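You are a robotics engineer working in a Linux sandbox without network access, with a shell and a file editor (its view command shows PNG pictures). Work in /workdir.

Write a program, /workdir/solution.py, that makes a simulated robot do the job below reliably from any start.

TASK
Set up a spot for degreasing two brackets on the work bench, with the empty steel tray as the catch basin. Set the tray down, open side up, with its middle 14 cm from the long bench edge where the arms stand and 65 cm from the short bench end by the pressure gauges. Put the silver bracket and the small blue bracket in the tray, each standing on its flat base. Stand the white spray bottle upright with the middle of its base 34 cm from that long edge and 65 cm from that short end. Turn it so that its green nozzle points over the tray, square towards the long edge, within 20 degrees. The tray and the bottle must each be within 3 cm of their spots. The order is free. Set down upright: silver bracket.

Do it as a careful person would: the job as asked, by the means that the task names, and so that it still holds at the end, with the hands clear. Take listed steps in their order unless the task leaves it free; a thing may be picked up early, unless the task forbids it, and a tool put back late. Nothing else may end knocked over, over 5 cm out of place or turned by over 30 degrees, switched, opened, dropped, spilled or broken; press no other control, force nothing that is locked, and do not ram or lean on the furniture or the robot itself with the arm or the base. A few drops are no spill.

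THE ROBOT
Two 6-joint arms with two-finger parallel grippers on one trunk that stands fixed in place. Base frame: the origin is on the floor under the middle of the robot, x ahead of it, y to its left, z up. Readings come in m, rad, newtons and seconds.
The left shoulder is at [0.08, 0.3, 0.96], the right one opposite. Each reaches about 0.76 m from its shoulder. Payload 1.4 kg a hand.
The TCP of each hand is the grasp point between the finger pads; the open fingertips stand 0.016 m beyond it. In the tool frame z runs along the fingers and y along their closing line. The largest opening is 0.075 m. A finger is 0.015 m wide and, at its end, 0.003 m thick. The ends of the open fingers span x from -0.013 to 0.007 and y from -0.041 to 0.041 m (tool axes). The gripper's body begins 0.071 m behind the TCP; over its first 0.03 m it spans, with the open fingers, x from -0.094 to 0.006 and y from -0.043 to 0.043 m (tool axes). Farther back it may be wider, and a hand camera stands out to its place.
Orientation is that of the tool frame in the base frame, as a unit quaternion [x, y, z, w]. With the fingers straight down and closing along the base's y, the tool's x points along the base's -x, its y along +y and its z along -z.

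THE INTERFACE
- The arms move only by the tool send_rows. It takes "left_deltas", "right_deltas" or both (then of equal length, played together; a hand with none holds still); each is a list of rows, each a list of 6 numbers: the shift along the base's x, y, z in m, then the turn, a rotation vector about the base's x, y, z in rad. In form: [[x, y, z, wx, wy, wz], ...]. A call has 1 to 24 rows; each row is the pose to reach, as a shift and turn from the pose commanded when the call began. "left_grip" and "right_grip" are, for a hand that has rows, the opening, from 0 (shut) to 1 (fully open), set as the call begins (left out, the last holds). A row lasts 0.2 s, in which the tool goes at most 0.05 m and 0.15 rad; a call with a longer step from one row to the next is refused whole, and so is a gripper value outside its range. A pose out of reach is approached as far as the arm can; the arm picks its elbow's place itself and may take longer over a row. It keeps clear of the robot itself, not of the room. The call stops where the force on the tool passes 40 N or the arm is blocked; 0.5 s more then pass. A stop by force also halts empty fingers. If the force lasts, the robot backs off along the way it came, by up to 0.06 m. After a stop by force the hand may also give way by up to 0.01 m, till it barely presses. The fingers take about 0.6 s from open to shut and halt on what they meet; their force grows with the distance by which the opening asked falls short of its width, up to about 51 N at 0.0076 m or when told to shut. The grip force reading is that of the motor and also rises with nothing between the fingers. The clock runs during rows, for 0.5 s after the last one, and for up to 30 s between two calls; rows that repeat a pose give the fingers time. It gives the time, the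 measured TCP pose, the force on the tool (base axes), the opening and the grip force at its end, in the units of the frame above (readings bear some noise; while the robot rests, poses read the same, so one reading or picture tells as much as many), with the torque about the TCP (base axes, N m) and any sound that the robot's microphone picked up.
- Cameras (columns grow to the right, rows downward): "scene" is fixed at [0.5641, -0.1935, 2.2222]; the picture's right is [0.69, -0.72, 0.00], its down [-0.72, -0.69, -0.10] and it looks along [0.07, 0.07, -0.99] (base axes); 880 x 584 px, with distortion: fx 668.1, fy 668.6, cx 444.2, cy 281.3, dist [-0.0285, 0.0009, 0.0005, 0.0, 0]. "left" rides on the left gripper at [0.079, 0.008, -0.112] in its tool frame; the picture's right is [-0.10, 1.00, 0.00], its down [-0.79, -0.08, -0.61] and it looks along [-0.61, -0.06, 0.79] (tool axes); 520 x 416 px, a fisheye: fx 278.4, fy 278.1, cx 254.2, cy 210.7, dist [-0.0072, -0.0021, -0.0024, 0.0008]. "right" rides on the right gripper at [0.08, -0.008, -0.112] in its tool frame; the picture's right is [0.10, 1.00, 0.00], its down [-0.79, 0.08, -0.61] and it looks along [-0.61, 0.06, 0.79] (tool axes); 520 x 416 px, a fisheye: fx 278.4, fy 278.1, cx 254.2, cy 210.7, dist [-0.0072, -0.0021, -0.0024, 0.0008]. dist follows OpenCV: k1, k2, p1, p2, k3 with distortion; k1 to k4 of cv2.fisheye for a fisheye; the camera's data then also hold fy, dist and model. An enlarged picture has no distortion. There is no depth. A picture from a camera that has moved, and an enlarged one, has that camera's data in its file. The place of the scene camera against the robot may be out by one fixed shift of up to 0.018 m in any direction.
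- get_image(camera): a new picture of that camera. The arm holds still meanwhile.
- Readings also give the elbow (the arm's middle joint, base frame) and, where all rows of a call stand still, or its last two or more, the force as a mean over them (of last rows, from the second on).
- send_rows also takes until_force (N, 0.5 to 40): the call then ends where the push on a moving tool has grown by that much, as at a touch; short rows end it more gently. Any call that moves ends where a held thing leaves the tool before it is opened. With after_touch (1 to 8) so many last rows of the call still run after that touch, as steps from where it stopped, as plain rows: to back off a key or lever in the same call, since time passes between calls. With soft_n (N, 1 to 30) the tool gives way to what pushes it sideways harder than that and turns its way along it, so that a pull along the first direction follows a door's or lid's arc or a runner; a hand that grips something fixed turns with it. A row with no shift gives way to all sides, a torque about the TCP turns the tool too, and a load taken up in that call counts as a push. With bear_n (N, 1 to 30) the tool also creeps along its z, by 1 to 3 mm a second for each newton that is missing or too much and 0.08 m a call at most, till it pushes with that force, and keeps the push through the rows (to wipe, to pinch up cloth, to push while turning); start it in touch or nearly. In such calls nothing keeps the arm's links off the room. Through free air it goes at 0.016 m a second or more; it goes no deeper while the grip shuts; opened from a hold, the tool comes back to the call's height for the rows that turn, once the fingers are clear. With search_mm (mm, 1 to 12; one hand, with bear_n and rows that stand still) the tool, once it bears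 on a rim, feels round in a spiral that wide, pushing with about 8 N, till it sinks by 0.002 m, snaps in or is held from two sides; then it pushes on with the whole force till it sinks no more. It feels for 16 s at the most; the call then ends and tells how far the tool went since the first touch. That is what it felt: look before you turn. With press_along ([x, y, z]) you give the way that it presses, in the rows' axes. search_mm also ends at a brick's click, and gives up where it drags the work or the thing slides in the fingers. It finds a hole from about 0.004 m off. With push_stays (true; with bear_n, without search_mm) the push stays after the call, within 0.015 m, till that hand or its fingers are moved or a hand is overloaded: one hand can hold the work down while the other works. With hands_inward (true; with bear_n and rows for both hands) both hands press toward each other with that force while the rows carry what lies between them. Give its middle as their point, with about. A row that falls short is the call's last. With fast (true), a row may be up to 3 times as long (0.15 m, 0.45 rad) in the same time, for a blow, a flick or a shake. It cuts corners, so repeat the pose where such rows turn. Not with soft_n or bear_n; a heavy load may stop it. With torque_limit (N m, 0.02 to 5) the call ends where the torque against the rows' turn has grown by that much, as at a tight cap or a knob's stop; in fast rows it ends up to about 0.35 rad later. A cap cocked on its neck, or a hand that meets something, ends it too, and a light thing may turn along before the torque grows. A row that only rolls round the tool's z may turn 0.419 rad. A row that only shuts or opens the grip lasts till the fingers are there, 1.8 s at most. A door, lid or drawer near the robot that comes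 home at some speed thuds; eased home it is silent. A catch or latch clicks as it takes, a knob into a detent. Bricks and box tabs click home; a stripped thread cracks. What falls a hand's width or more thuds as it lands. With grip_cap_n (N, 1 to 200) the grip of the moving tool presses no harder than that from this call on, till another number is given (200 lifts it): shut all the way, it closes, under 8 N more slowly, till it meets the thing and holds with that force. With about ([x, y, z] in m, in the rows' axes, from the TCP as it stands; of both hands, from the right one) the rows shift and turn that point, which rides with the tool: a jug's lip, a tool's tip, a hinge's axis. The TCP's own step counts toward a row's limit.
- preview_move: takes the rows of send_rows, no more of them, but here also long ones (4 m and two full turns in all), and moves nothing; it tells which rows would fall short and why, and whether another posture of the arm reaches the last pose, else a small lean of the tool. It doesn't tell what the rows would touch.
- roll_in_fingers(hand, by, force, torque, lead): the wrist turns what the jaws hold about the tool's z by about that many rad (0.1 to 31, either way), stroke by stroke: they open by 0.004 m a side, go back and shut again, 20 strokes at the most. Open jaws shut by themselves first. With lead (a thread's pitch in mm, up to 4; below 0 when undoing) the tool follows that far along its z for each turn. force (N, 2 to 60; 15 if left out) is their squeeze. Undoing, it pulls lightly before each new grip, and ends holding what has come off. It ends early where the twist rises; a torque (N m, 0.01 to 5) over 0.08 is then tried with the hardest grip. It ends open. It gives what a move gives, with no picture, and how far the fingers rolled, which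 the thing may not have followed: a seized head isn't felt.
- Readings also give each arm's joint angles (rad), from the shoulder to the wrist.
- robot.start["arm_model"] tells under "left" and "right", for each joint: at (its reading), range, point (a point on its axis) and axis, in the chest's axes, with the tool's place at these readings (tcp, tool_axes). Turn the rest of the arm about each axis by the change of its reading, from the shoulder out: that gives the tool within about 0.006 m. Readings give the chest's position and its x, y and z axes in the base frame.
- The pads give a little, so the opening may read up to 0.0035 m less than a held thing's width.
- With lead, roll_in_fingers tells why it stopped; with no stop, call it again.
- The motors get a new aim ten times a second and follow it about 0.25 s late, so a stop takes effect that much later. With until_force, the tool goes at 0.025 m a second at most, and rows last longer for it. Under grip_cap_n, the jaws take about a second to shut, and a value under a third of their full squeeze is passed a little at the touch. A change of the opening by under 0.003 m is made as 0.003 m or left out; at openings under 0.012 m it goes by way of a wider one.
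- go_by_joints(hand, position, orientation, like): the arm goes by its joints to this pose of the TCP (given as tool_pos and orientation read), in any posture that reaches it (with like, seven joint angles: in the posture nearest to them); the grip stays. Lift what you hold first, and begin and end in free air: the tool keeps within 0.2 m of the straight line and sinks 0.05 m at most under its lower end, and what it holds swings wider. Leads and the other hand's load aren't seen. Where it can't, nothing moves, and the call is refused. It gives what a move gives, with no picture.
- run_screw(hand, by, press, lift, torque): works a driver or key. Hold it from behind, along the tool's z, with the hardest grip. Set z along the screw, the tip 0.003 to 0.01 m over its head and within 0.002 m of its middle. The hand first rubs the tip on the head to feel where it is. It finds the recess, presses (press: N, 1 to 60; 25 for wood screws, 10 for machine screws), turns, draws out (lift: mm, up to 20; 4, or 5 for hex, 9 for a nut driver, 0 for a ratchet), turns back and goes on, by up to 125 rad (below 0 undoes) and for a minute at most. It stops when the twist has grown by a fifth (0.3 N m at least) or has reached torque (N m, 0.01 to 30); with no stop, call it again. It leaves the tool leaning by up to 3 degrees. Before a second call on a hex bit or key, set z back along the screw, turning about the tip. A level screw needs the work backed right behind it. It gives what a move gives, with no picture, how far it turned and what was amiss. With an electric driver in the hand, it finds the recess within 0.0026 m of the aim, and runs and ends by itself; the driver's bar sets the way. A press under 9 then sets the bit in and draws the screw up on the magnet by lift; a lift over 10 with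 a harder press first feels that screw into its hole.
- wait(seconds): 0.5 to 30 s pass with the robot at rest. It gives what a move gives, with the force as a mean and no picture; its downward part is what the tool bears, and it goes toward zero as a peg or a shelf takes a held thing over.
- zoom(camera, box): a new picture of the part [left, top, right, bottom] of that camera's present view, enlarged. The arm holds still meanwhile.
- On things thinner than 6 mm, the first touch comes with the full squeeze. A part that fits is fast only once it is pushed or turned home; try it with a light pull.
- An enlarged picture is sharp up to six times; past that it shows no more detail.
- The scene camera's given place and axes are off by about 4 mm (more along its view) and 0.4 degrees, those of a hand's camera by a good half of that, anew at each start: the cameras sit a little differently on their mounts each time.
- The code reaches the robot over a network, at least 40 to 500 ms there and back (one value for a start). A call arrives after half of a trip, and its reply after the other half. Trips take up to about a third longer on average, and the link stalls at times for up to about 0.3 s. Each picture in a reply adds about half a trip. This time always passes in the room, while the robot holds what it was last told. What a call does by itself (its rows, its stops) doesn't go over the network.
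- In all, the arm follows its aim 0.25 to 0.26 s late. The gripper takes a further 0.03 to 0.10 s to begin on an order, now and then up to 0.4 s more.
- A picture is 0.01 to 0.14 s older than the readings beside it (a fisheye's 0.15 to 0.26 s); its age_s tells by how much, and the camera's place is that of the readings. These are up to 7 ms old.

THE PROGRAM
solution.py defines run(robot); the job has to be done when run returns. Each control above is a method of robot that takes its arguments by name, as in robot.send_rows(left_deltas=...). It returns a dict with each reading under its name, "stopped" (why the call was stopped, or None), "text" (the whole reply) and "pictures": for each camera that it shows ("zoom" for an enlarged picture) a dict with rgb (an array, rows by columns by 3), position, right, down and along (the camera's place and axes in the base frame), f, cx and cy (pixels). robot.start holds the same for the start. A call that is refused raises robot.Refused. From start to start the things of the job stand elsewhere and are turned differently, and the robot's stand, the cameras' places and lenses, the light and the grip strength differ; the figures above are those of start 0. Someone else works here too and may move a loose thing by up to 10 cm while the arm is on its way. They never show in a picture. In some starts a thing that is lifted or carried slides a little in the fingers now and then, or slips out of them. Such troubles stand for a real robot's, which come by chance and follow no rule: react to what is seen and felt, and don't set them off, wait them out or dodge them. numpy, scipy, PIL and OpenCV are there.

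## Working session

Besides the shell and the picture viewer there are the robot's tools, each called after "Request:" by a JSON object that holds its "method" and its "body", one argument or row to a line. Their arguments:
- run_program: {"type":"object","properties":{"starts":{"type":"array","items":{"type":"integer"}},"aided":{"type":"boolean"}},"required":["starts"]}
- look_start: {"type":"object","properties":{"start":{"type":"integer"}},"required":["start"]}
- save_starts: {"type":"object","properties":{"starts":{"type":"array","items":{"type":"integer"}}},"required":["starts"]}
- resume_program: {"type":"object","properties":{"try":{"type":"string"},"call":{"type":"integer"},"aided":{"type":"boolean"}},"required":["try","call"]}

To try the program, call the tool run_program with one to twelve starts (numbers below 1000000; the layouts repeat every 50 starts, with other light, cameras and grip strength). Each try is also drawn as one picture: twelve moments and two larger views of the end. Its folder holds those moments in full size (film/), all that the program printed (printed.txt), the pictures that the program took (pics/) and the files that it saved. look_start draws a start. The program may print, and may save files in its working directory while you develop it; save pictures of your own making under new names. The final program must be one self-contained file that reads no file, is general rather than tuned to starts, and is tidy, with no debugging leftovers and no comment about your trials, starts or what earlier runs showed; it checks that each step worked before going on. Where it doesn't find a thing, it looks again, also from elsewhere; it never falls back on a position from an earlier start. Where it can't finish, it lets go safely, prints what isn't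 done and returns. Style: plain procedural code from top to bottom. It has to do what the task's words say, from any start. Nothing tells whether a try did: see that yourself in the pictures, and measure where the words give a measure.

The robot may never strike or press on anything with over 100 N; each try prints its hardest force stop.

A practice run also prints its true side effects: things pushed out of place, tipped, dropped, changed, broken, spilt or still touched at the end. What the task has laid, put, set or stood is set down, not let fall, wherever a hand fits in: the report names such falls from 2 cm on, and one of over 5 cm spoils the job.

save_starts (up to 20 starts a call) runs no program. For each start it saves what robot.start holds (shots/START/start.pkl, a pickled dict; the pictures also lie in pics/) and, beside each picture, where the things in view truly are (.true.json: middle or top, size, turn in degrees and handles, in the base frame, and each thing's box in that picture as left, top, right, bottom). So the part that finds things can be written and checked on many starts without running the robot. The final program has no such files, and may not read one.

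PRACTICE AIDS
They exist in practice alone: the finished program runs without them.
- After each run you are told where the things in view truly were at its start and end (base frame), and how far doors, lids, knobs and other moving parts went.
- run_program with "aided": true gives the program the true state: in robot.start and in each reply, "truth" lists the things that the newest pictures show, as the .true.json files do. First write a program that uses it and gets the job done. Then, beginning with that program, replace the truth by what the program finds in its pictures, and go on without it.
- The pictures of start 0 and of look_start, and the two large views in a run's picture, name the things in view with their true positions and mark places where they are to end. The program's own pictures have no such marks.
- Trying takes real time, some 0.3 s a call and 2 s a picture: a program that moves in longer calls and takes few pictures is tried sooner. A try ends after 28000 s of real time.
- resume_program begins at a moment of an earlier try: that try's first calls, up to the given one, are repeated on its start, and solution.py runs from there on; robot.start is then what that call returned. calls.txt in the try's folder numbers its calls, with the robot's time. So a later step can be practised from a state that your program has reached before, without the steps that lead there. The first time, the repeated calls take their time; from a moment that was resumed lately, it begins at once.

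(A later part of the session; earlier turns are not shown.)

```bash
cd /workdir/dev; ls; wc -l src/*.py; ls /workdir; ls /workdir/tries 2>/dev/null | tail -20
```

```text
a.jpg
a.png
b.jpg
build.py
col.py
common.py
e1.py
e2.py
e3.py
e4.py
ed.py
edges.py
grid.py
hooks.py
kin.py
lg.sh
lib.py
m_end.py
p1.txt
p2.txt
pnp.py
sheet.py
sheet0.jpg
sheet10.jpg
sheet20.jpg
sheet30.jpg
show.py
src
src_v1
survey.py
t_b.py
t_bias.py
t_bot.py
t_c.py
t_dims.py
t_end.py
t_end2.py
t_f.py
t_h.py
t_j.py
t_lag.py
t_lo.py
t_plan.py
t_q.py
t_r.py
t_scene.py
t_slip.py
   77 src/00_head.py
  140 src/10_shapes.py
  323 src/20_vision.py
  143 src/30_arm.py
  367 src/40_plan.py
  119 src/50_move.py
  204 src/60_look.py
  190 src/70_job.py
 1563 total
dev
pics
runs
shots
solution.py
start0
```

```bash
cd /workdir/dev; cat src/00_head.py src/10_shapes.py
```

```text
"""Set up a degreasing spot: tray and spray bottle on their spots, both brackets in the tray.

The program repeats one cycle until the pictures show the job done: survey the bench from
above, choose the next thing, plan a grasp and a low carry, home in on the thing with the
hand camera, carry it and set it down by touch. Poses are 4x4 matrices in the base frame.
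"""
import cv2
import numpy as np
from scipy.ndimage import map_coordinates
from scipy.spatial import ConvexHull, cKDTree
from scipy.spatial.transform import Rotation, Slerp

# The bench, and the spots as (distance from the long edge, distance from the gauge end).
BENCH_TOP, BENCH_DEPTH, BENCH_LENGTH = 0.90, 0.966, 1.63
TRAY_SPOT, BOTTLE_SPOT = (0.14, 0.65), (0.34, 0.65)
TRAY_FLOOR = 0.004

BOTTLE, TRAY, SILVER, BLUE = "spray bottle", "steel tray", "silver bracket", "blue bracket"
BRACKETS = (SILVER, BLUE)
HANDS = ("left", "right")


# ---------------------------------------------------------------- poses

def pose(position=(0, 0, 0), turn=(0, 0, 0)):
    """Poses from positions and rotation vectors; both may be arrays of them."""
    position, turn = np.broadcast_arrays(np.asarray(position, float), np.asarray(turn, float))
    out = np.zeros(position.shape[:-1] + (4, 4))
    out[..., :3, :3] = Rotation.from_rotvec(turn.reshape(-1, 3).copy()).as_matrix().reshape(out[..., :3, :3].shape)
    out[..., :3, 3] = position
    out[..., 3, 3] = 1
    return out


def vector(x, y, z):
    return np.stack(np.broadcast_arrays(x, y, z), -1).astype(float)


def standing(x, y, yaw, height=0.0):
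    """Poses of a thing standing upright on the bench, or at a height above it."""
    return pose(vector(x, y, BENCH_TOP + height), vector(0, 0, yaw))


def yaw_of(poses):
    return np.arctan2(poses[..., 1, 0], poses[..., 0, 0])


def wrap(angle, period=2 * np.pi):
    return (angle + period / 2) % period - period / 2


def apply(poses, points):
    return points @ np.swapaxes(poses[..., :3, :3], -1, -2) + poses[..., None, :3, 3]


def twist(a, b):
    """The shift and the rotation vector that lead from one pose to another."""
    return np.r_[(b - a)[:3, 3], Rotation.from_matrix(b[:3, :3] @ a[:3, :3].T).as_rotvec()]


def apart(a, b):
    """Level distance between the places of two poses."""
    return np.linalg.norm(a[..., :2, 3] - b[..., :2, 3], axis=-1)


def is_lying(place):
    return place[2, 2] < 0.6


def grid(*axes):
    return np.stack(np.meshgrid(*axes, indexing="ij"), -1).reshape(-1, len(axes))


def ramp(value, zero_at, one_at):
    return np.clip((value - zero_at) / (one_at - zero_at), 0, 1)


# ---------------------------------------------------------------- the shapes of the things

def block(x, y, z):
    return grid(x, y, z).astype(float)


def oval(half_x, half_y, z, squareness=2.0, count=20):
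    angle = (np.arange(count) + 0.5) * 2 * np.pi / count
    c, s = np.cos(angle), np.sin(angle)
    radius = (abs(c) ** squareness + abs(s) ** squareness) ** (-1 / squareness)
    return vector(half_x * radius * c, half_y * radius * s, z)


def slab(outline, y_from, y_to):
    """An outline in the x-z plane, drawn out along y."""
    return np.array([(x, y, z) for x, z in outline for y in (y_from, y_to)])


def make_shape(parts, spacing):
    """Convex parts as face planes, and points along their edges with the two faces that meet there."""
    planes, points, tangents, faces = [], [], [], []
    for corners in parts:
        hull = ConvexHull(corners)
        planes.append(np.unique(hull.equations.round(5), axis=0))
        for face, others in enumerate(hull.neighbors):
            for opposite, other in enumerate(others):
                normals = hull.equations[[face, other], :3]
                if other < face or normals[0] @ normals[1] > 0.9999:
                    continue
                a, b = corners[np.delete(hull.simplices[face], opposite)]
                length = np.linalg.norm(b - a)
                count = int(length / spacing + 0.6)
                for share in (np.arange(count) + 0.5) / max(count, 1):
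                    points.append(a + share * (b - a))
                    tangents.append((b - a) / length)
                    faces.append(normals)
    return {"parts": parts, "planes": planes, "points": np.array(points),
            "tangents": np.array(tangents), "faces": np.array(faces)}


def only_edges(shape, keep):
    return dict(shape, **{key: shape[key][keep] for key in ("points", "tangents", "faces")})


def bracket_shape(colour):
    """A plate along x with two ears. Probes are (points, colour map, weight)."""
    arc = np.radians(np.arange(10, 171, 20))
    ear = [(-0.0168, 0.008), (0.0168, 0.008)] + list(zip(0.014 * np.cos(arc), 0.024 + 0.014 * np.sin(arc)))
    shape = make_shape([block((-0.035, 0.035), (-0.014, 0.014), (0, 0.008)),
                        slab(ear, -0.014, -0.008), slab(ear, 0.008, 0.014)], 0.004)
    pads = block((-0.031, -0.021, 0.021, 0.031), (-0.009, 0.009), (0.008,))
    ears = block((-0.006, 0.006), (-0.011, 0.0, 0.011), (0.02,))
    shape["probes"] = [(pads, colour, 0.7), (ears, colour, 0.3),
                       (oval(0.044, 0.024, 0.006, 5), colour, -0.8)]
    shape["holes"] = [vector((-0.026, 0.026), 0, 0.008)[:, None] + oval(radius, radius, 0, 2, 8) for radius in (0.001, 0.0055)]
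    shape["boxes"] = [((-0.035, -0.014, 0), (0.035, 0.014, 0.008)), ((-0.016, -0.014, 0), (0.016, 0.014, 0.038))]
    shape.update(radius=0.038, height=0.038, period=np.pi, step=0.004)
    return shape


def lying_shape(colour):
    """A bracket that has fallen on its side: its y points up."""
    side = np.vstack([block((-0.031, -0.021, 0.021, 0.031), (0.014,), (0.004,)), block((-0.01, 0.01), (0.014,), (0.012, 0.026))])
    around = np.vstack([block((-0.044, 0.044), (0.007,), (0.004,)), block((-0.028, 0.028), (0.007,), (-0.012, 0.024))])
    holes = [(oval(radius, radius, 0, 2, 8)[:, (0, 2, 1)] + (0, 0.014, 0.024))[None] for radius in (0.001, 0.008)]
    return dict(bracket_shape(colour), probes=[(side, colour, 1.0), (around, colour, -0.8)], holes=holes, period=2 * np.pi)


def tray_shape():
    """A floor, long along x, and four walls."""
    high = (0, 0.022)
    walls = [block((-0.093, 0.093), (side * 0.0585, side * 0.0625), high) for side in (-1, 1)]
    walls += [block((side * 0.096, side * 0.1), (-0.055, 0.055), high) for side in (-1, 1)]
    shape = make_shape(walls + [block((-0.097, 0.097), (-0.059, 0.059), (0, TRAY_FLOOR))], 0.008)
    floor = block(np.linspace(-0.07, 0.07, 4), (-0.035, 0, 0.035), (0.012,))
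    shape["probes"] = [(floor, "pale", 0.4), (oval(0.091, 0.054, 0.018, 8, 28), "thing", 0.6),
                       (oval(0.111, 0.074, 0.012, 8, 28), "thing", -0.8)]
    shape["boxes"] = [((-0.1, y, 0), (0.1, y + 0.005, 0.022)) for y in (-0.0625, 0.0575)]
    shape["boxes"] += [((x, -0.0625, 0), (x + 0.005, 0.0625, 0.022)) for x in (-0.1, 0.095)]
    shape.update(radius=0.118, height=0.022, period=np.pi, step=0.008)
    return shape


def bottle_shape(spacing):
    """Body, neck, collar, head, nozzle and trigger; the nozzle points along x."""
    rings = [oval(*size) for size in ((0.049, 0.026, 0, 2.6), (0.0525, 0.029, 0.006, 2.6), (0.0525, 0.029, 0.1, 2.6),
                                      (0.045, 0.026, 0.12, 2.4), (0.035, 0.0215, 0.138, 2.2), (0.022, 0.019, 0.168),
                                      (0.0142, 0.0142, 0.181), (0.0142, 0.0142, 0.209))]
    body = [np.vstack(rings[:5]), np.vstack(rings[4:7]), np.vstack(rings[6:])]
    collar = np.vstack([oval(0.0163, 0.0163, z) for z in (0.208, 0.228)])
    head = slab([(0.045, 0.27), (-0.027, 0.267), (-0.034, 0.259), (-0.04, 0.238), (0.012, 0.24), (0.045, 0.252)],
                -0.012, 0.012)
    nozzle = block((0.045, 0.059), (-0.007, 0.007), (0.254, 0.268))
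    trigger = slab([(0.031, 0.247), (0.04, 0.247), (0.046, 0.218), (0.044, 0.204), (0.038, 0.204)], -0.006, 0.006)
    shape = make_shape(body + [collar, head, nozzle, trigger], spacing)
    seam = (abs(shape["tangents"][:, 2]) < 1e-6) & (abs(shape["points"][:, 2] - 0.155) < 0.04)
    shape = only_edges(shape, ~seam)
    top = block(np.linspace(-0.028, 0.038, 5), (-0.007, 0.007), (0.262,))
    inside = np.vstack([oval(0.043, 0.02, z, 2.6, 8) for z in (0.01, 0.105)] + [oval(0.016, 0.011, 0.15, 2, 4)])
    around = np.vstack([oval(0.066, 0.042, z, 2.6, 12) for z in (0.01, 0.1)] + [oval(0.072, 0.028, 0.26, 4, 12)])
    green = np.array([(0.052, 0, 0.261), (0.052, 0, 0.266), (0, 0, 0.218)])
    shape["probes"] = [(top, "pale", 0.3), (inside, "thing", 0.4), (green, "green", 0.4), (around, "thing", -0.5)]
    shape["boxes"] = [((-0.0525, -0.029, 0), (0.0525, 0.029, 0.125)), ((-0.042, -0.024, 0.125), (0.042, 0.024, 0.15)),
                      ((-0.028, -0.02, 0.15), (0.028, 0.02, 0.172)), ((-0.016, -0.016, 0.172), (0.016, 0.016, 0.23)),
                      ((-0.041, -0.013, 0.226), (0.059, 0.013, 0.27)), ((0.031, -0.006, 0.2), (0.047, 0.006, 0.23))]
    shape.update(radius=0.06, height=0.27, period=2 * np.pi, step=spacing)
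    return shape


def bottle_front_shape():
    """The bottle as a hand camera sees it: from the front and from below, against the ceiling."""
    shape = bottle_shape(0.005)
    green = np.vstack([block((0.012,), (-0.009, 0, 0.009), (0.215,)), block((0.043,), (-0.003, 0.003), (0.21, 0.228)),
                       block((0.055,), (-0.003, 0.003), (0.257,))])
    plain = np.vstack([block((0.012,), (-0.008, 0, 0.008), (0.197,)), block((0.012,), (-0.023, 0.023), (0.215,)),
                       block((0.055,), (-0.014, 0, 0.014), (0.28,)), block((0.055,), (-0.014, 0.014), (0.257,))])
    shape["probes"] = [(green, "green", 1.0), (plain, "green", -1.0)]
    return only_edges(shape, shape["points"][:, 2] > 0.07)


SHAPES = {BOTTLE: bottle_shape(0.008), TRAY: tray_shape(), SILVER: bracket_shape("pale"), BLUE: bracket_shape("blue")}
BENCH_SHAPE = make_shape([block((0, BENCH_DEPTH), (0, BENCH_LENGTH), (-0.001, 0))], 0.015)
LONG_EDGES = only_edges(BENCH_SHAPE, abs(BENCH_SHAPE["tangents"][:, 1]) > 0.9)
BENCH_END = make_shape([block((0, BENCH_DEPTH), (0, 0.7), (-0.04, 0))], 0.012)
BENCH_END = only_edges(BENCH_END, BENCH_END["points"][:, 1] < 0.69)
HAND_SHAPES = {**SHAPES, BOTTLE: bottle_front_shape()}
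LYING_SHAPES = {SILVER: lying_shape("pale"), BLUE: lying_shape("blue")}
ON_SIDE = pose((0, 0, 0.014), (np.pi / 2, 0, 0))


def gripper_outline(opening):
    """The fingers and the gripper's body in the tool frame, as convex parts."""
    sections = [(0.016, -0.013, 0.003), (-0.035, -0.04, 0.021), (-0.071, -0.094, 0.037)]
    parts = [block((-0.094, 0.006), (-0.045, 0.045), (-0.1, -0.071))]
    for side in (-1, 1):
        rings = [block((back, 0.007), (side * opening / 2, side * (opening / 2 + thick)), (z,)) for z, back, thick in sections]
        parts += [np.vstack(rings[:2]), np.vstack(rings[1:])]
    return parts
```

```bash
cd /workdir/dev; cat src/20_vision.py
```

```text
# ---------------------------------------------------------------- pictures

def project(view, points):
    offset = (points - view["position"]).astype(np.float32)
    x, y, z = (offset @ np.asarray(view[axis], np.float32) for axis in ("right", "down", "along"))
    k = view.get("dist")
    if view.get("model") == "fisheye":
        radius = np.hypot(x, y) + 1e-9
        angle = np.arctan2(radius, z)
        scale = angle * np.polyval([k[3], k[2], k[1], k[0], 1], np.minimum(angle, 1.4) ** 2) / radius
        x, y = x * scale, y * scale
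    else:
        x, y = x / np.maximum(z, 1e-3), y / np.maximum(z, 1e-3)
        if k is not None:
            r2 = np.minimum(x * x + y * y, 4)
            scale = 1 + r2 * (k[0] + r2 * (k[1] + r2 * k[4]))
            x, y = (x * scale + 2 * k[2] * x * y + k[3] * (r2 + 2 * x * x),
                    y * scale + 2 * k[3] * x * y + k[2] * (r2 + 2 * y * y))
    return np.stack([view["f"] * x + view["cx"], view.get("fy", view["f"]) * y + view["cy"]], -1)


def pixel_index(image, pixels):
    rows, columns = image.shape[-2:]
    return (np.clip(pixels[..., 1] + 0.5, 0, rows - 1).astype(int), np.clip(pixels[..., 0] + 0.5, 0, columns - 1).astype(int))


def at(image, pixels):
    return image[pixel_index(image, pixels)]


def analyse(picture):
    """A picture with maps of how its colours differ from the bench's, its gradients and what it can show."""
    view = dict(picture)
    log = np.log(cv2.GaussianBlur(picture["rgb"].astype(np.float32), (0, 0), 0.7) + 8)
    yellow, red, light = (log[..., 0] + log[..., 1]) / 2 - log[..., 2], log[..., 0] - log[..., 1], log[..., 1]
    bench = (yellow > 0.4) & (abs(red) < 0.35) & (light > np.log(70))
    if bench.sum() < 200:
        bench = yellow >= np.percentile(yellow, 90)
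    bench_yellow, bench_red, bench_light = (np.median(channel[bench]) for channel in (yellow, red, light))
    grey = ramp(yellow / max(bench_yellow, 0.4), 0.8, 0.5)
    dark = ramp(light - bench_light, -0.8, -1.2)
    view["light"] = light
    view["blue"] = ramp(yellow, -0.05, -0.4)
    view["green"] = ramp(bench_red - red, 0.15, 0.35) * ramp(yellow, 0.0, 0.2)
    view["pale"] = grey * (1 - dark) * (1 - view["blue"]) * (1 - view["green"])
    view["thing"] = np.maximum.reduce([grey, dark, ramp(abs(bench_red - red), 0.15, 0.35)])
    view["bench"] = (1 - view["thing"]) * ramp(light - bench_light, -0.75, -0.55)
    view["gradients"] = [[cv2.Sobel(channel, cv2.CV_32F, dx, 1 - dx) / 8 for dx in (1, 0)]
                         for channel in (light, 1.5 * yellow, red)]
    view["open"] = np.zeros(light.shape, np.uint8)
    view["open"][2:-2, 2:-2] = 1
    if view.get("model") == "fisheye":
        view["open"] &= cv2.circle(np.zeros_like(view["open"]), (int(view["cx"]), int(view["cy"])), int(1.02 * view["f"]), 1, -1)
    return view


def cover(view, parts, border):
    """Mark what lies behind these convex parts as hidden."""
    for corners in parts:
        between = (corners[:, None] + corners[None]).reshape(-1, 3) / 2
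        outline = cv2.convexHull(np.clip(project(view, between), -5000, 5000).round().astype(np.int32))
        cv2.fillConvexPoly(view["open"], outline, 0)
        cv2.polylines(view["open"], [outline], True, 0, 2 * border + 1)


def cover_thing(view, name, place):
    cover(view, [apply(place, part) for part in SHAPES[name]["parts"]], 2)


def visible_edges(shape, place, view):
    """Edge points of a shape that the camera can see, and the edges' normals in the picture."""
    eye = apply(np.linalg.inv(place), view["position"][None])[0]
    points, faces = shape["points"], shape["faces"]
    facing = np.einsum("nfk,nk->nf", faces, eye - points) > 0
    sharp = np.einsum("nk,nk->n", faces[:, 0], faces[:, 1]) < 0.6
    keep = np.flatnonzero((facing[:, 0] != facing[:, 1]) | (sharp & facing[:, 0]))
    for planes in shape["planes"]:
        rays = eye - points[keep]
        rays /= np.linalg.norm(rays, axis=1, keepdims=True)
        rate = rays @ planes[:, :3].T
        depth = -(points[keep] @ planes[:, :3].T + planes[:, 3]) / np.where(abs(rate) < 1e-9, 1e-9, rate)
        enters, leaves = np.where(rate < 0, depth, 0).max(1), np.where(rate >= 0, depth, np.inf).min(1)
        keep = keep[leaves - enters < 0.001]
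    step = 0.002 * shape["tangents"][keep]
    along = project(view, apply(place, points[keep] + step)) - project(view, apply(place, points[keep] - step))
    length = np.linalg.norm(along, axis=1)
    long_enough = length > 0.3 * np.median(length)
    normals = along[:, ::-1] * (1, -1) / np.maximum(length, 1e-9)[:, None]
    return points[keep][long_enough], normals[long_enough]


def edge_strength(gradients, normal_x, normal_y):
    """From 0 to 1: how clearly an edge runs across the given normal."""
    across = np.sqrt(sum((gx * normal_x + gy * normal_y) ** 2 for gx, gy in gradients))
    along = np.sqrt(sum((gx * normal_y - gy * normal_x) ** 2 for gx, gy in gradients))
    strength = np.maximum(across - along, 0)
    return strength / (strength + 0.04)


def edge_profiles(view, pixels, normals, reach):
    offsets = np.arange(-reach, reach + 0.1, 0.5)
    samples = pixels[:, None] + offsets[:, None] * normals[:, None]
    where = [samples[..., 1], samples[..., 0]]
    gradients = [[map_coordinates(g, where, order=1) for g in pair] for pair in view["gradients"]]
    return offsets, edge_strength(gradients, normals[:, :1], normals[:, 1:]) * at(view["open"], samples)


def colour_score(shape, places, view):
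    score = 0
    for points, colour, weight in shape["probes"]:
        pixels = project(view, apply(places, points))
        score = score + weight * np.where(at(view["open"], pixels), at(view[colour], pixels), 0.4).mean(-1)
    return score


def hole_score(shape, place, view):
    """From 0 to 1: whether all holes of a pale shape show as dark spots."""
    if shape["probes"][0][1] != "pale" or "holes" not in shape:
        return 0.0
    inner, outer = (at(view["light"], project(view, apply(place, rings))) for rings in shape["holes"])
    return ramp(np.percentile(outer, 25, axis=1) - np.median(inner, axis=1), 0.1, 0.5).min()


def moved(place, pivot, change):
    """A place turned about a pivot and shifted; change is (shift, rotation vector)."""
    return pose(pivot + change[..., :3], change[..., 3:]) @ pose(-pivot) @ place


def fit_edges(shape, guess, view, pivot, slack, reaches, change=(0, 0, 0, 0, 0, 0)):
    """Move a shape from a guess, starting with a given change, until its edges lie on the picture's.

    slack is how far it may be expected to shift and turn, per axis. Returns the change.
    """
    change = np.array(change, float)
    for reach in reaches:
        places = moved(guess, pivot, change + 1e-3 * np.vstack([np.zeros(6), np.eye(6)]))
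        points, normals = visible_edges(shape, places[0], view)
        pixels = project(view, apply(places, points))
        slope = np.einsum("ink,nk->ni", pixels[1:] - pixels[0], normals) / 1e-3
        offsets, strength = edge_profiles(view, pixels[0], normals, reach)
        best = (strength * np.exp(-0.4 * (offsets / reach) ** 2)).argmax(1)
        error, trust = offsets[best], strength[np.arange(len(best)), best] ** 2
        step = np.zeros(6)
        for _ in range(4):
            weight = 0.15 * trust / (1 + ((error - slope @ step) / (0.5 + 0.25 * reach)) ** 2) / (0.5 + 0.1 * reach) ** 2
            step = np.linalg.solve(slope.T @ (weight[:, None] * slope) + np.diag(slack ** -2.0),
                                   slope.T @ (weight * error) - change / slack ** 2)
        change += step
    return change


def edge_score(shape, place, view):
    """The mean strength of a shape's edges in a picture, and the share of them in view."""
    points, normals = visible_edges(shape, place, view)
    pixels = project(view, apply(place, points))
    shown = at(view["open"], pixels) > 0
    strength = edge_profiles(view, pixels, normals, 1.0)[1].max(1)
    return strength[shown].sum() / max(shown.sum(), 1), shown.mean()


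def best_distinct(shape, spots, scores, count):
    """The best rows of spots (place, then yaw) that are not mere neighbours of a better one."""
    scores, chosen = scores.copy(), []
    while len(chosen) < count and len(scores) and scores.max() > -np.inf:
        spot = spots[scores.argmax()]
        chosen.append(spot)
        near = np.linalg.norm(spots[:, :-1] - spot[:-1], axis=1) < 2.6 * shape["step"]
        scores[near & (abs(wrap(spots[:, -1] - spot[-1], shape["period"])) < 0.4)] = -np.inf
    return chosen


def search_near(shape, view, guess, pivot, slack):
    """Find a shape near a guess, within some twice the slack. Returns its place and a quality from 0 to 1."""
    step = max(0.6 * shape["step"], slack[0] / 8)
    step_px = step * view["f"] / np.linalg.norm(guess[:3, 3] + (0, 0, 0.7 * shape["height"]) - view["position"])
    angles = np.arange(8) * np.pi / 8
    spread = np.ones((2 * int(0.5 * step_px + 0.5) + 1,) * 2, np.uint8)
    edges = np.array([cv2.blur(cv2.dilate(edge_strength(view["gradients"], np.cos(a), np.sin(a)).astype(np.float32),
                                          spread), spread.shape) for a in angles])
    edges[:, view["open"] == 0] = 0.25
    shifts = step * grid(*(np.arange(-count, count + 1) for count in (2.5 * slack[:3] / step).astype(int)))
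    shifts = shifts[np.linalg.norm(shifts / slack[:3], axis=1) < 2.6]
    turns = int(min(2 * slack[5], shape["period"] / 2) / 0.11)
    spots, scores = [], []
    for turn in 0.11 * np.arange(-turns, turns + 1):
        changes = np.c_[shifts, np.tile((0, 0, turn), (len(shifts), 1))]
        points, normals = visible_edges(shape, moved(guess, pivot, np.array([0, 0, 0, 0, 0, turn])), view)
        bins = np.round(np.arctan2(normals[:, 1], normals[:, 0]) * 8 / np.pi).astype(int) % 8
        places = moved(guess, pivot, changes)
        pixels = project(view, apply(places, points[::2]))
        scores.append(edges[(bins[::2],) + pixel_index(edges, pixels)].mean(1) + 0.3 * colour_score(shape, places, view)
                      - 0.004 * ((changes / slack) ** 2).sum(1))
        spots.append(changes[:, [0, 1, 2, 5]])
    best, best_quality = guess, 0.0
    reaches = np.maximum(np.array([2.5, 2, 1.5, 1.2, 1, 0.7, 0.5, 0.3, 0.2]) * step_px, 2).round()
    for x, y, z, turn in best_distinct(shape, np.vstack(spots), np.concatenate(scores), 8 if slack[2] > 0.001 else 4):
        change = fit_edges(shape, guess, view, pivot, slack, reaches, (x, y, z, 0, 0, turn))
        place = moved(guess, pivot, change)
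        strength, shown = edge_score(shape, place, view)
        looks = max(colour_score(shape, place, view), hole_score(shape, place, view))
        quality = (0.7 * strength + 0.3 * looks) * ramp(shown, 0.1, 0.4) - 0.004 * ((change / slack) ** 2).sum()
        if quality > best_quality:
            best, best_quality = place, float(quality)
    return best, best_quality


def on_bench(turn):
    """The slack of a thing that stands on the bench and may be turned by about so much."""
    return np.array([0.014, 0.014, 1e-4, 1e-3, 1e-3, turn])


def search_bench(name, view, bench):
    """The likeliest places of a thing on the near part of the bench, judged by colour."""
    shape = SHAPES[name]
    step = 1.25 * shape["step"]
    spots = apply(bench, grid(np.arange(0, 0.4 if name in BRACKETS else 0.56, step), np.arange(0.1, BENCH_LENGTH - 0.05, step), (0,)))
    points, colour, _ = shape["probes"][0]
    pixels = project(view, spots + (0, 0, points[0, 2]))
    around = cv2.dilate(view[colour], np.ones((3, 3), np.uint8))
    spots = spots[(at(around, pixels) > 0.4) & (at(view["open"], pixels) > 0), :2]
    yaws = np.arange(0, shape["period"], 0.17)
    scores = [colour_score(shape, standing(*spots.T, yaw), view) for yaw in yaws]
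    spots = np.vstack([np.c_[spots, np.full(len(spots), yaw)] for yaw in yaws])
    found = []
    for spot in best_distinct(shape, spots, np.concatenate(scores), 8):
        start = standing(*spot)
        place = moved(start, start[:3, 3], fit_edges(shape, start, view, start[:3, 3], on_bench(0.5), (3, 2, 2)))
        found.append((colour_score(shape, place, view) + 0.5 * edge_score(shape, place, view)[0], place))
    return [place for _, place in sorted(found, key=lambda pair: -pair[0])]


def from_above(view, image, origin, size, cell):
    """An image redrawn on a level grid at bench height; rows run along the origin's x."""
    x, y = np.arange(0, size[0], cell), np.arange(0, size[1], cell)
    pixels = project(view, apply(origin, grid(x, y, (0,)))).reshape(len(x), len(y), 2).astype(np.float32)
    return cv2.remap(image, pixels[..., 0], pixels[..., 1], cv2.INTER_LINEAR)


def find_bench(view):
    """The bench's corner between the long edge and the gauge end, the scene camera's error, and whether an end shows.

    The known size of the bench tells how high and how tilted the camera really is.
    """
    cell, origin, size = 0.004, standing(0.1, -1.6, 0), (1.7, 3.2)
    seen = from_above(view, view["open"].astype(np.float32), origin, size, cell) > 0.99
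    top = ((from_above(view, view["bench"], origin, size, cell) > 0.5) & seen).astype(np.uint8)
    count, labels, stats, _ = cv2.connectedComponentsWithStats(cv2.morphologyEx(top, cv2.MORPH_OPEN, np.ones((3, 3))))
    if count < 2:
        return None
    top = (labels == 1 + stats[1:, cv2.CC_STAT_AREA].argmax()).astype(np.float32)
    soft = cv2.GaussianBlur(top, (0, 0), 2)
    rim = (top > cv2.erode(top, np.ones((3, 3)))) & (cv2.erode(seen.astype(np.uint8), np.ones((9, 9))) > 0)
    points = np.argwhere(rim) * cell + origin[:2, 3]
    inward = np.stack([cv2.Sobel(soft, cv2.CV_32F, dx, 1 - dx)[rim] for dx in (0, 1)], -1)
    inward /= np.linalg.norm(inward, axis=1, keepdims=True) + 1e-9
    inside = np.argwhere(top > 0) * cell + origin[:2, 3]

    def border(heading):
        """Where the bench begins along a heading, and over what length that border shows."""
        way = np.array([np.cos(heading), np.sin(heading)])
        first = np.percentile(inside @ way, 0.1)
        offsets = (points @ way)[inward @ way > 0.95]
        support = [(np.sum(abs(offsets - offset) < 0.005) * cell, offset) for offset in first + np.arange(-0.02, 0.03, 0.002)]
        return max(support)

    yaw = max(np.arange(-0.3, 0.3, 0.005), key=lambda heading: border(heading)[0])
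    (edge_length, edge), (end_length, end), (far_length, far_end) = (border(yaw + turn) for turn in (0, np.pi / 2, -np.pi / 2))
    if edge_length < 0.2:
        return None
    end_seen = max(end_length, far_length) > 0.16
    if not end_seen:
        end -= 0.05
    elif end_length <= 0.16:
        end = -far_end - BENCH_LENGTH
    rough = standing(0, 0, yaw) @ pose((edge, end, 0))
    slack = np.array([0.05, 0.05, 0.012, 0.007, 0.007, 0.05])
    shape = BENCH_SHAPE if end_seen else LONG_EDGES
    seen_at = moved(rough, view["position"], fit_edges(shape, rough, view, view["position"], slack, (12, 10, 8, 6, 4, 3, 2, 2)))
    middle = np.array([[0.2, 0.85, 0]])
    level = standing(0, 0, yaw_of(seen_at))
    level[:2, 3] = (apply(seen_at, middle) - apply(level, middle))[0, :2]
    return level, level @ np.linalg.inv(seen_at), end_seen


def thin_outlines(view, bench, cell):
    """The outlines of thin things, such as tools, that lie near the bench's gauge end, as gradients on a level grid."""
    taken = from_above(view, 1 - view["bench"] * view["open"].astype(np.float32), bench @ pose((0.03, 0, 0)), (0.8, 0.7), cell)
    bulky = cv2.morphologyEx((taken > 0.3).astype(np.uint8), cv2.MORPH_OPEN, np.ones((21, 21)))
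    clear = cv2.dilate(bulky, np.ones((31, 31))) == 0
    soft = cv2.GaussianBlur(taken, (0, 0), 1.5)
    return np.dstack([weight * clear * cv2.Sobel(soft, cv2.CV_32F, dx, 1 - dx) for dx, weight in ((0, 0.5), (1, 1))]).astype(np.float32)


def end_offset(view, scene, bench):
    """How far along the bench its gauge end lies from where it is guessed, going by a hand's view; or None.

    The bench's outline places the hand camera, and thin things that both cameras show tie that to the scene.
    """
    slack, eye = np.array([0.02, 0.1, 0.015, 0.04, 0.04, 0.04]), view["position"]
    best, best_quality = None, 0.68
    for start in np.random.default_rng(0).normal(size=(80, 6)) * slack * (0, 0.8, 0, 0.8, 0.8, 0.8):
        change = fit_edges(BENCH_END, bench, view, eye, slack, (20, 16, 12, 8, 6, 4, 3, 2, 2), start)
        strength, shown = edge_score(BENCH_END, moved(bench, eye, change), view)
        quality = strength * ramp(shown, 0.2, 0.4) - 0.004 * ((change / slack) ** 2).sum()
        if quality > best_quality:
            best, best_quality = moved(bench, eye, change), quality
    if best is None:
        return None
    placed, cell = corrected(view, bench @ np.linalg.inv(best)), 0.002
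    wide = np.pad(thin_outlines(scene, bench, cell), ((10, 10), (120, 120), (0, 0)))
    match = cv2.matchTemplate(wide, thin_outlines(placed, bench, cell), cv2.TM_CCORR).max(0)
    offsets, by_arm = cell * np.arange(-120, 121), (eye - placed["position"]) @ bench[:3, 1]
    return offsets[(np.maximum(match, 1.0) * np.exp(-0.5 * ((offsets - by_arm) / 0.06) ** 2)).argmax()]


def corrected(picture, correction):
    """A picture whose camera is moved by a rigid correction."""
    picture = dict(picture, position=apply(correction, np.asarray(picture["position"])[None])[0])
    for axis in ("right", "down", "along"):
        picture[axis] = correction[:3, :3] @ picture[axis]
    return picture
```

```bash
cd /workdir/dev; cat src/30_arm.py src/50_move.py
```

```text
# ---------------------------------------------------------------- the arms and the room they need

# Joints are heading, shoulder, elbow bend, wrist pitch, wrist yaw and roll.
UPPER_ARM, FOREARM, FOREARM_KINK, WRIST_LINK = 0.264, 0.2522, 0.2402, 0.074
WRIST_TO_TCP = np.array([0.0441, 0, 0.1663])
LINK_TO_TOOL = pose(turn=(0, np.pi / 2, 0))
JOINT_LOW = np.array([-1.5, -1.45, -9.0, -1.536, -1.536, -2.059])
JOINT_HIGH = np.array([1.5, 2.05, 2.8, 1.536, 1.536, 2.059])
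CAMERA = np.array([0.079, 0, -0.112])
FULL_OPENING = 0.075


def arm_base(hand):
    return np.array([0.06, 0.3 if hand == "left" else -0.3, 0.96])


def arm_frames(hand, joints):
    """Poses of the elbow, the wrist and the tool."""
    heading, shoulder, bend, pitch, yaw, roll = np.moveaxis(joints, -1, 0)
    elbow = (pose(arm_base(hand), vector(0, 0, heading)) @ pose((0.02, 0, 0), vector(0, shoulder, 0))
             @ pose((0, 0, UPPER_ARM), vector(0, bend, 0)))
    wrist = elbow @ pose((0, 0, FOREARM), vector(0, FOREARM_KINK - np.pi / 2 + pitch, 0))
    tool = wrist @ pose((WRIST_LINK, 0, 0), vector(0, 0, yaw)) @ pose(turn=vector(roll, 0, 0))
    return elbow, wrist, tool @ LINK_TO_TOOL @ pose(WRIST_TO_TCP)


def jacobian(hand, joints):
    tools = arm_frames(hand, joints + 1e-4 * np.vstack([np.zeros(6), np.eye(6)]))[2]
    return np.array([twist(tools[0], tool) for tool in tools[1:]]).T / 1e-4


def solve_arm(hand, tools):
    """Joints for tool poses, and the strain there: 0 when easy, infinite when out of reach."""
    centre = tools[..., :3, 3] - tools[..., :3, :3] @ WRIST_TO_TCP - arm_base(hand)
    heading = np.arctan2(centre[..., 1], centre[..., 0])
    link = pose(turn=vector(0, 0, -heading)) @ tools @ LINK_TO_TOOL.T
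    dip = np.arctan2(-link[..., 2, 0], link[..., 0, 0])
    out = np.hypot(centre[..., 0], centre[..., 1]) - 0.02 - WRIST_LINK * np.cos(dip)
    up = centre[..., 2] + WRIST_LINK * np.sin(dip)
    span = np.hypot(out, up)
    bend = np.arccos(np.clip((span ** 2 - UPPER_ARM ** 2 - FOREARM ** 2) / (2 * UPPER_ARM * FOREARM), -1, 0.985))
    shoulder = np.arctan2(out, up) - np.arctan2(FOREARM * np.sin(bend), UPPER_ARM + FOREARM * np.cos(bend))
    joints = np.stack([heading, shoulder, bend, wrap(dip - shoulder - bend - FOREARM_KINK + np.pi / 2),
                       np.arcsin(np.clip(link[..., 1, 0], -1, 1)), np.arctan2(-link[..., 1, 2], link[..., 1, 1])], -1)
    spare_turn = np.minimum(joints - JOINT_LOW, JOINT_HIGH - joints)
    spare_reach = UPPER_ARM + FOREARM - span
    strain = (2 * (ramp(spare_turn, 0.3, 0) ** 2).sum(-1) + 3 * ramp(spare_reach, 0.035, 0) ** 2
              + 2 * ramp(abs(joints[..., 4]), 0.7, 1.4) ** 2)
    return joints, np.where((spare_turn.min(-1) > 0.05) & (spare_reach > 0.003) & (abs(joints[..., 4]) < 1.35), strain, np.inf)


def hand_balls(opening):
    """Balls (x, y, z, radius) in the tool frame that fill the hand."""
    balls = []
    for z, back, thick in ((0.014, -0.013, 0.003), (0.004, -0.018, 0.006), (-0.008, -0.024, 0.011), (-0.022, -0.032, 0.016),
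                           (-0.04, -0.045, 0.022), (-0.06, -0.075, 0.03)):
        for x in np.linspace(back + thick / 2, 0.007 - thick / 2, 3):
            balls += [(x, side * (opening + thick) / 2, z, thick / 2) for side in (-1, 1)]
    wide = max(0.028, opening / 2 + 0.022)
    balls += [(x, y, -0.087, 0.016) for x in (-0.079, -0.044, -0.009) for y in np.linspace(-wide, wide, 5)]
    balls += [(-0.044, 0, z, 0.036) for z in (-0.125, -0.166)]
    balls += [(*CAMERA, 0.016), (0.05, 0, -0.123, 0.008), (0.02, 0, -0.134, 0.008)]
    return np.array(balls)


def arm_balls(hand, tools, opening):
    """Centres and radii of balls that fill the hand, the wrist and the forearm."""
    balls = hand_balls(opening)
    elbow, wrist, _ = arm_frames(hand, solve_arm(hand, tools)[0])
    centres = [apply(tools, balls[:, :3]), apply(wrist, np.array([(0, 0, 0), (WRIST_LINK, 0, 0.06)])),
               apply(elbow, vector(0, 0, np.linspace(0, 0.2, 4)))]
    return np.concatenate(centres, -2), np.r_[balls[:, 3], np.full(6, 0.042)]


def thing_balls(name):
    """Points along the edges of a thing's boxes."""
    points = []
    for low, high in SHAPES[name]["boxes"]:
        x, y = (np.linspace(a, b, int((b - a) / 0.025) + 2) for a, b in zip(low[:2], high[:2]))
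        points.append(block(x, y, (low[2], high[2])))
    return np.vstack(points)


def box_gap(points, low, high):
    beyond = np.maximum(np.subtract(low, points), points - high)
    return np.linalg.norm(np.maximum(beyond, 0), axis=-1) + np.minimum(beyond.max(-1), 0)


def gap_to_things(world, centres, radii, ignore):
    """Per ball: the distance to the job's things and to whatever else is on the bench."""
    local = apply(np.linalg.inv(world["bench"]), centres)
    gaps = np.full(centres.shape[:-1], 0.1)
    for height, distances in world["clutter"]:
        level = at(distances, local[..., 1::-1] / CLUTTER_CELL + CLUTTER_BORDER)
        above = local[..., 2] - height
        gaps = np.minimum(gaps, np.where(above > 0, np.hypot(np.maximum(level, 0), above), level) - radii)
    for name, place in world["places"].items():
        if name in ignore:
            continue
        local = apply(np.linalg.inv(place), centres)
        near = (np.hypot(local[..., 0], local[..., 1]) < SHAPES[name]["radius"] + 0.1) & (local[..., 2] < SHAPES[name]["height"] + 0.1)
        gap = np.min([box_gap(local[near], low, high) for low, high in SHAPES[name]["boxes"]], 0)
        gaps[near] = np.minimum(gaps[near], gap - np.broadcast_to(radii, near.shape)[near])
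    return gaps


def arm_gap(world, hand, tools, opening, ignore=()):
    """The least distance from an arm to anything. The fingertips may come close to the bench."""
    centres, radii = arm_balls(hand, tools, opening)
    gaps = gap_to_things(world, centres, radii, ignore)
    bench = box_gap(apply(np.linalg.inv(world["bench"]), centres), (0, 0, -1), (BENCH_DEPTH, BENCH_LENGTH, 0))
    trunk = np.minimum(box_gap(centres, (-0.3, -0.48, 0), (0.14, 0.48, 0.92)),
                       box_gap(centres, arm_base(hand) - (0.05, 0.05, 0.1), arm_base(hand) + (0.07, 0.05, 0.05)))
    fingertip = np.arange(len(radii)) < 18
    return np.minimum(gaps, np.minimum(bench + 0.014 * fingertip, trunk) - radii).min(-1)


def crowding(gap):
    """The cost of passing something at this distance."""
    return np.where(gap > -0.002, 4 * ramp(gap, 0.022, 0.002) ** 2 + 6 * ramp(gap, 0.004, -0.002), np.inf)


CLUTTER_CELL, CLUTTER_BORDER = 0.004, 25


def map_clutter(view, bench):
    """Distance maps to everything on the bench that the view leaves uncovered, as (height, map).

    Heights can't be seen from above: small things count as low, large equipment as tall.
    """
    size = (BENCH_DEPTH, BENCH_LENGTH)
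    other = from_above(view, (view["thing"] * view["open"]).astype(np.float32), bench, size, CLUTTER_CELL) > 0.3
    other[:3] = False
    other = cv2.morphologyEx(np.pad(other, CLUTTER_BORDER).astype(np.uint8), cv2.MORPH_OPEN, np.ones((2, 2)), anchor=(0, 0))
    _, labels, stats, _ = cv2.connectedComponentsWithStats(other)
    area = stats[:, cv2.CC_STAT_AREA][labels] * other * CLUTTER_CELL ** 2
    maps = []
    for height, taken in ((0.045, area > 1.5e-4), (0.33, area > 60e-4)):
        outside, inside = (cv2.distanceTransform(mask.astype(np.uint8), cv2.DIST_L2, 5) for mask in (~taken, taken))
        maps.append((height, np.minimum(outside - inside, 1000) * CLUTTER_CELL))
    return maps


# ---------------------------------------------------------------- moving

PARK = {hand: pose(arm_base(hand), (0, 0, heading)) @ pose((0.22, 0, 0.14)) @ leaning(0, np.radians(45))
        for hand, heading in zip(HANDS, (0.55, -0.55))}
BRISK, CAREFUL, SLOW = (0.04, 0.11, 14), (0.02, 0.08, 4), (0.012, 0.05, 3)  # shift and turn per row, rows per call

# Per joint: its stiffness, and the most that its command may run ahead of it.
STIFFNESS = np.array([80, 80, 80, 10, 10, 10])
MOST_LEAD = np.array([0.04, 0.05, 0.05, 0.1, 0.08, 0.08])


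def read_pose(world, hand):
    reading = world["reading"]
    return pose(reading[hand + "_tool_pos"], Rotation.from_quat(reading[hand + "_orientation"]).as_rotvec())


def read_joints(world, hand):
    return solve_arm(hand, read_pose(world, hand))[0]


def tool_pose(world, hand):
    """Where the tool truly is, as far as the errors of the joints' readings are known."""
    return arm_frames(hand, read_joints(world, hand) - world["misread"][hand])[2]


def grip_width(world, hand):
    return world["reading"][hand + "_gripper_width"]


def send(world, hand, rows, opening):
    """Play rows with one hand. Returns why the call was stopped, or None."""
    arguments = {hand + "_deltas": np.asarray(rows, float).tolist()}
    if opening is not None:
        arguments[hand + "_grip"] = float(np.clip(opening / FULL_OPENING, 0, 1))
    world["reading"] = world["robot"].send_rows(**arguments)
    if world["reading"]["stopped"]:
        world["aim"][hand] = read_joints(world, hand)
    return world["reading"]["stopped"]


def resample(poses, pace, gentle_ends):
    """Poses along a path, one for each row."""
    poses = np.array(poses)
    turns = Rotation.from_matrix(poses[:, :3, :3])
    lengths = np.maximum(np.linalg.norm(np.diff(poses[:, :3, 3], axis=0), axis=1) / pace[0],
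                         (turns[1:] * turns[:-1].inv()).magnitude() / pace[1])
    marks = np.r_[0, np.cumsum(lengths + 1e-6)]
    speeds = np.ones(int(marks[-1]) + 1)
    if gentle_ends:
        speeds = np.r_[0.6, speeds[1:], 0.4]
    times = np.minimum(marks[-1] * np.cumsum(speeds) / speeds.sum(), marks[-1])
    return pose(vector(*(np.interp(times, marks, poses[:, axis, 3]) for axis in range(3))), Slerp(marks, turns)(times).as_rotvec())


def follow(world, hand, path, pace, opening=None, lift=None):
    """Take the tool through a list of poses. Returns why it was stopped, or None.

    The joints are soft, so their commands run ahead: by what they were last seen to lag or,
    where lift is given, by what pulls upward with that force.
    """
    poses = resample([tool_pose(world, hand), *path], pace, False)
    for leg in np.array_split(poses, -(-len(poses) // pace[2])):
        aims = solve_arm(hand, leg)[0] + world["misread"][hand]
        if lift is None:
            aims += np.clip(world["aim"][hand] - read_joints(world, hand), -MOST_LEAD, MOST_LEAD)
        else:
            aims += [lift * jacobian(hand, joints)[2] / STIFFNESS for joints in aims]
        aims = np.clip(aims, JOINT_LOW, JOINT_HIGH)
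        commands = arm_frames(hand, np.vstack([world["aim"][hand], aims]))[2]
        rows = [twist(commands[0], command) for command in resample(commands, pace, True)]
        if len(rows) > 24:
            return "the arm has fallen behind"
        world["aim"][hand] = aims[-1]
        stopped = send(world, hand, rows, opening)
        if stopped:
            return stopped
    return None


def settle(world, hand, goal, tries):
    """Go straight to a pose, and go on till the tool is there. Returns why it was stopped, or None."""
    for _ in range(tries):
        error = twist(tool_pose(world, hand), goal)
        if abs(error[2]) < 0.002 and np.linalg.norm(error[:3]) < 0.003 and np.linalg.norm(error[3:]) < 0.025:
            break
        stopped = follow(world, hand, [goal], SLOW)
        if stopped:
            return stopped
    return None


def set_opening(world, hand, opening):
    return send(world, hand, np.zeros((4, 6)), opening)


def go_to(world, hand, goal, opening):
    """Take the empty hand to a pose through free air. Returns what went wrong, or None."""
    path = plan_transit(world, hand, tool_pose(world, hand), goal, opening)
    if path is None:
        return "there is no free way for the arm"
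    return follow(world, hand, path[1:], BRISK, opening)


def park(world, hand):
    """Take a hand off the bench and out of the scene camera's sight."""
    for _ in range(4):
        tool = tool_pose(world, hand)
        if np.linalg.norm(tool[:3, 3] - PARK[hand][:3, 3]) < 0.03 or not go_to(world, hand, PARK[hand], grip_width(world, hand)):
            return
        follow(world, hand, [pose((-0.015, 0, 0.05)) @ tool_pose(world, hand)], CAREFUL)


def raise_and_park(world, hand):
    """The first move, made before anything is known: up above the bench top, then back."""
    world["aim"][hand] = read_joints(world, hand)
    tool = tool_pose(world, hand)
    lifted = pose((0, 0, max(BENCH_TOP + 0.11 - tool[2, 3], 0))) @ tool
    ends = solve_arm(hand, np.array([lifted, PARK[hand]]))[0]
    follow(world, hand, arm_frames(hand, np.linspace(ends[0], ends[1], 12))[2], BRISK)
```

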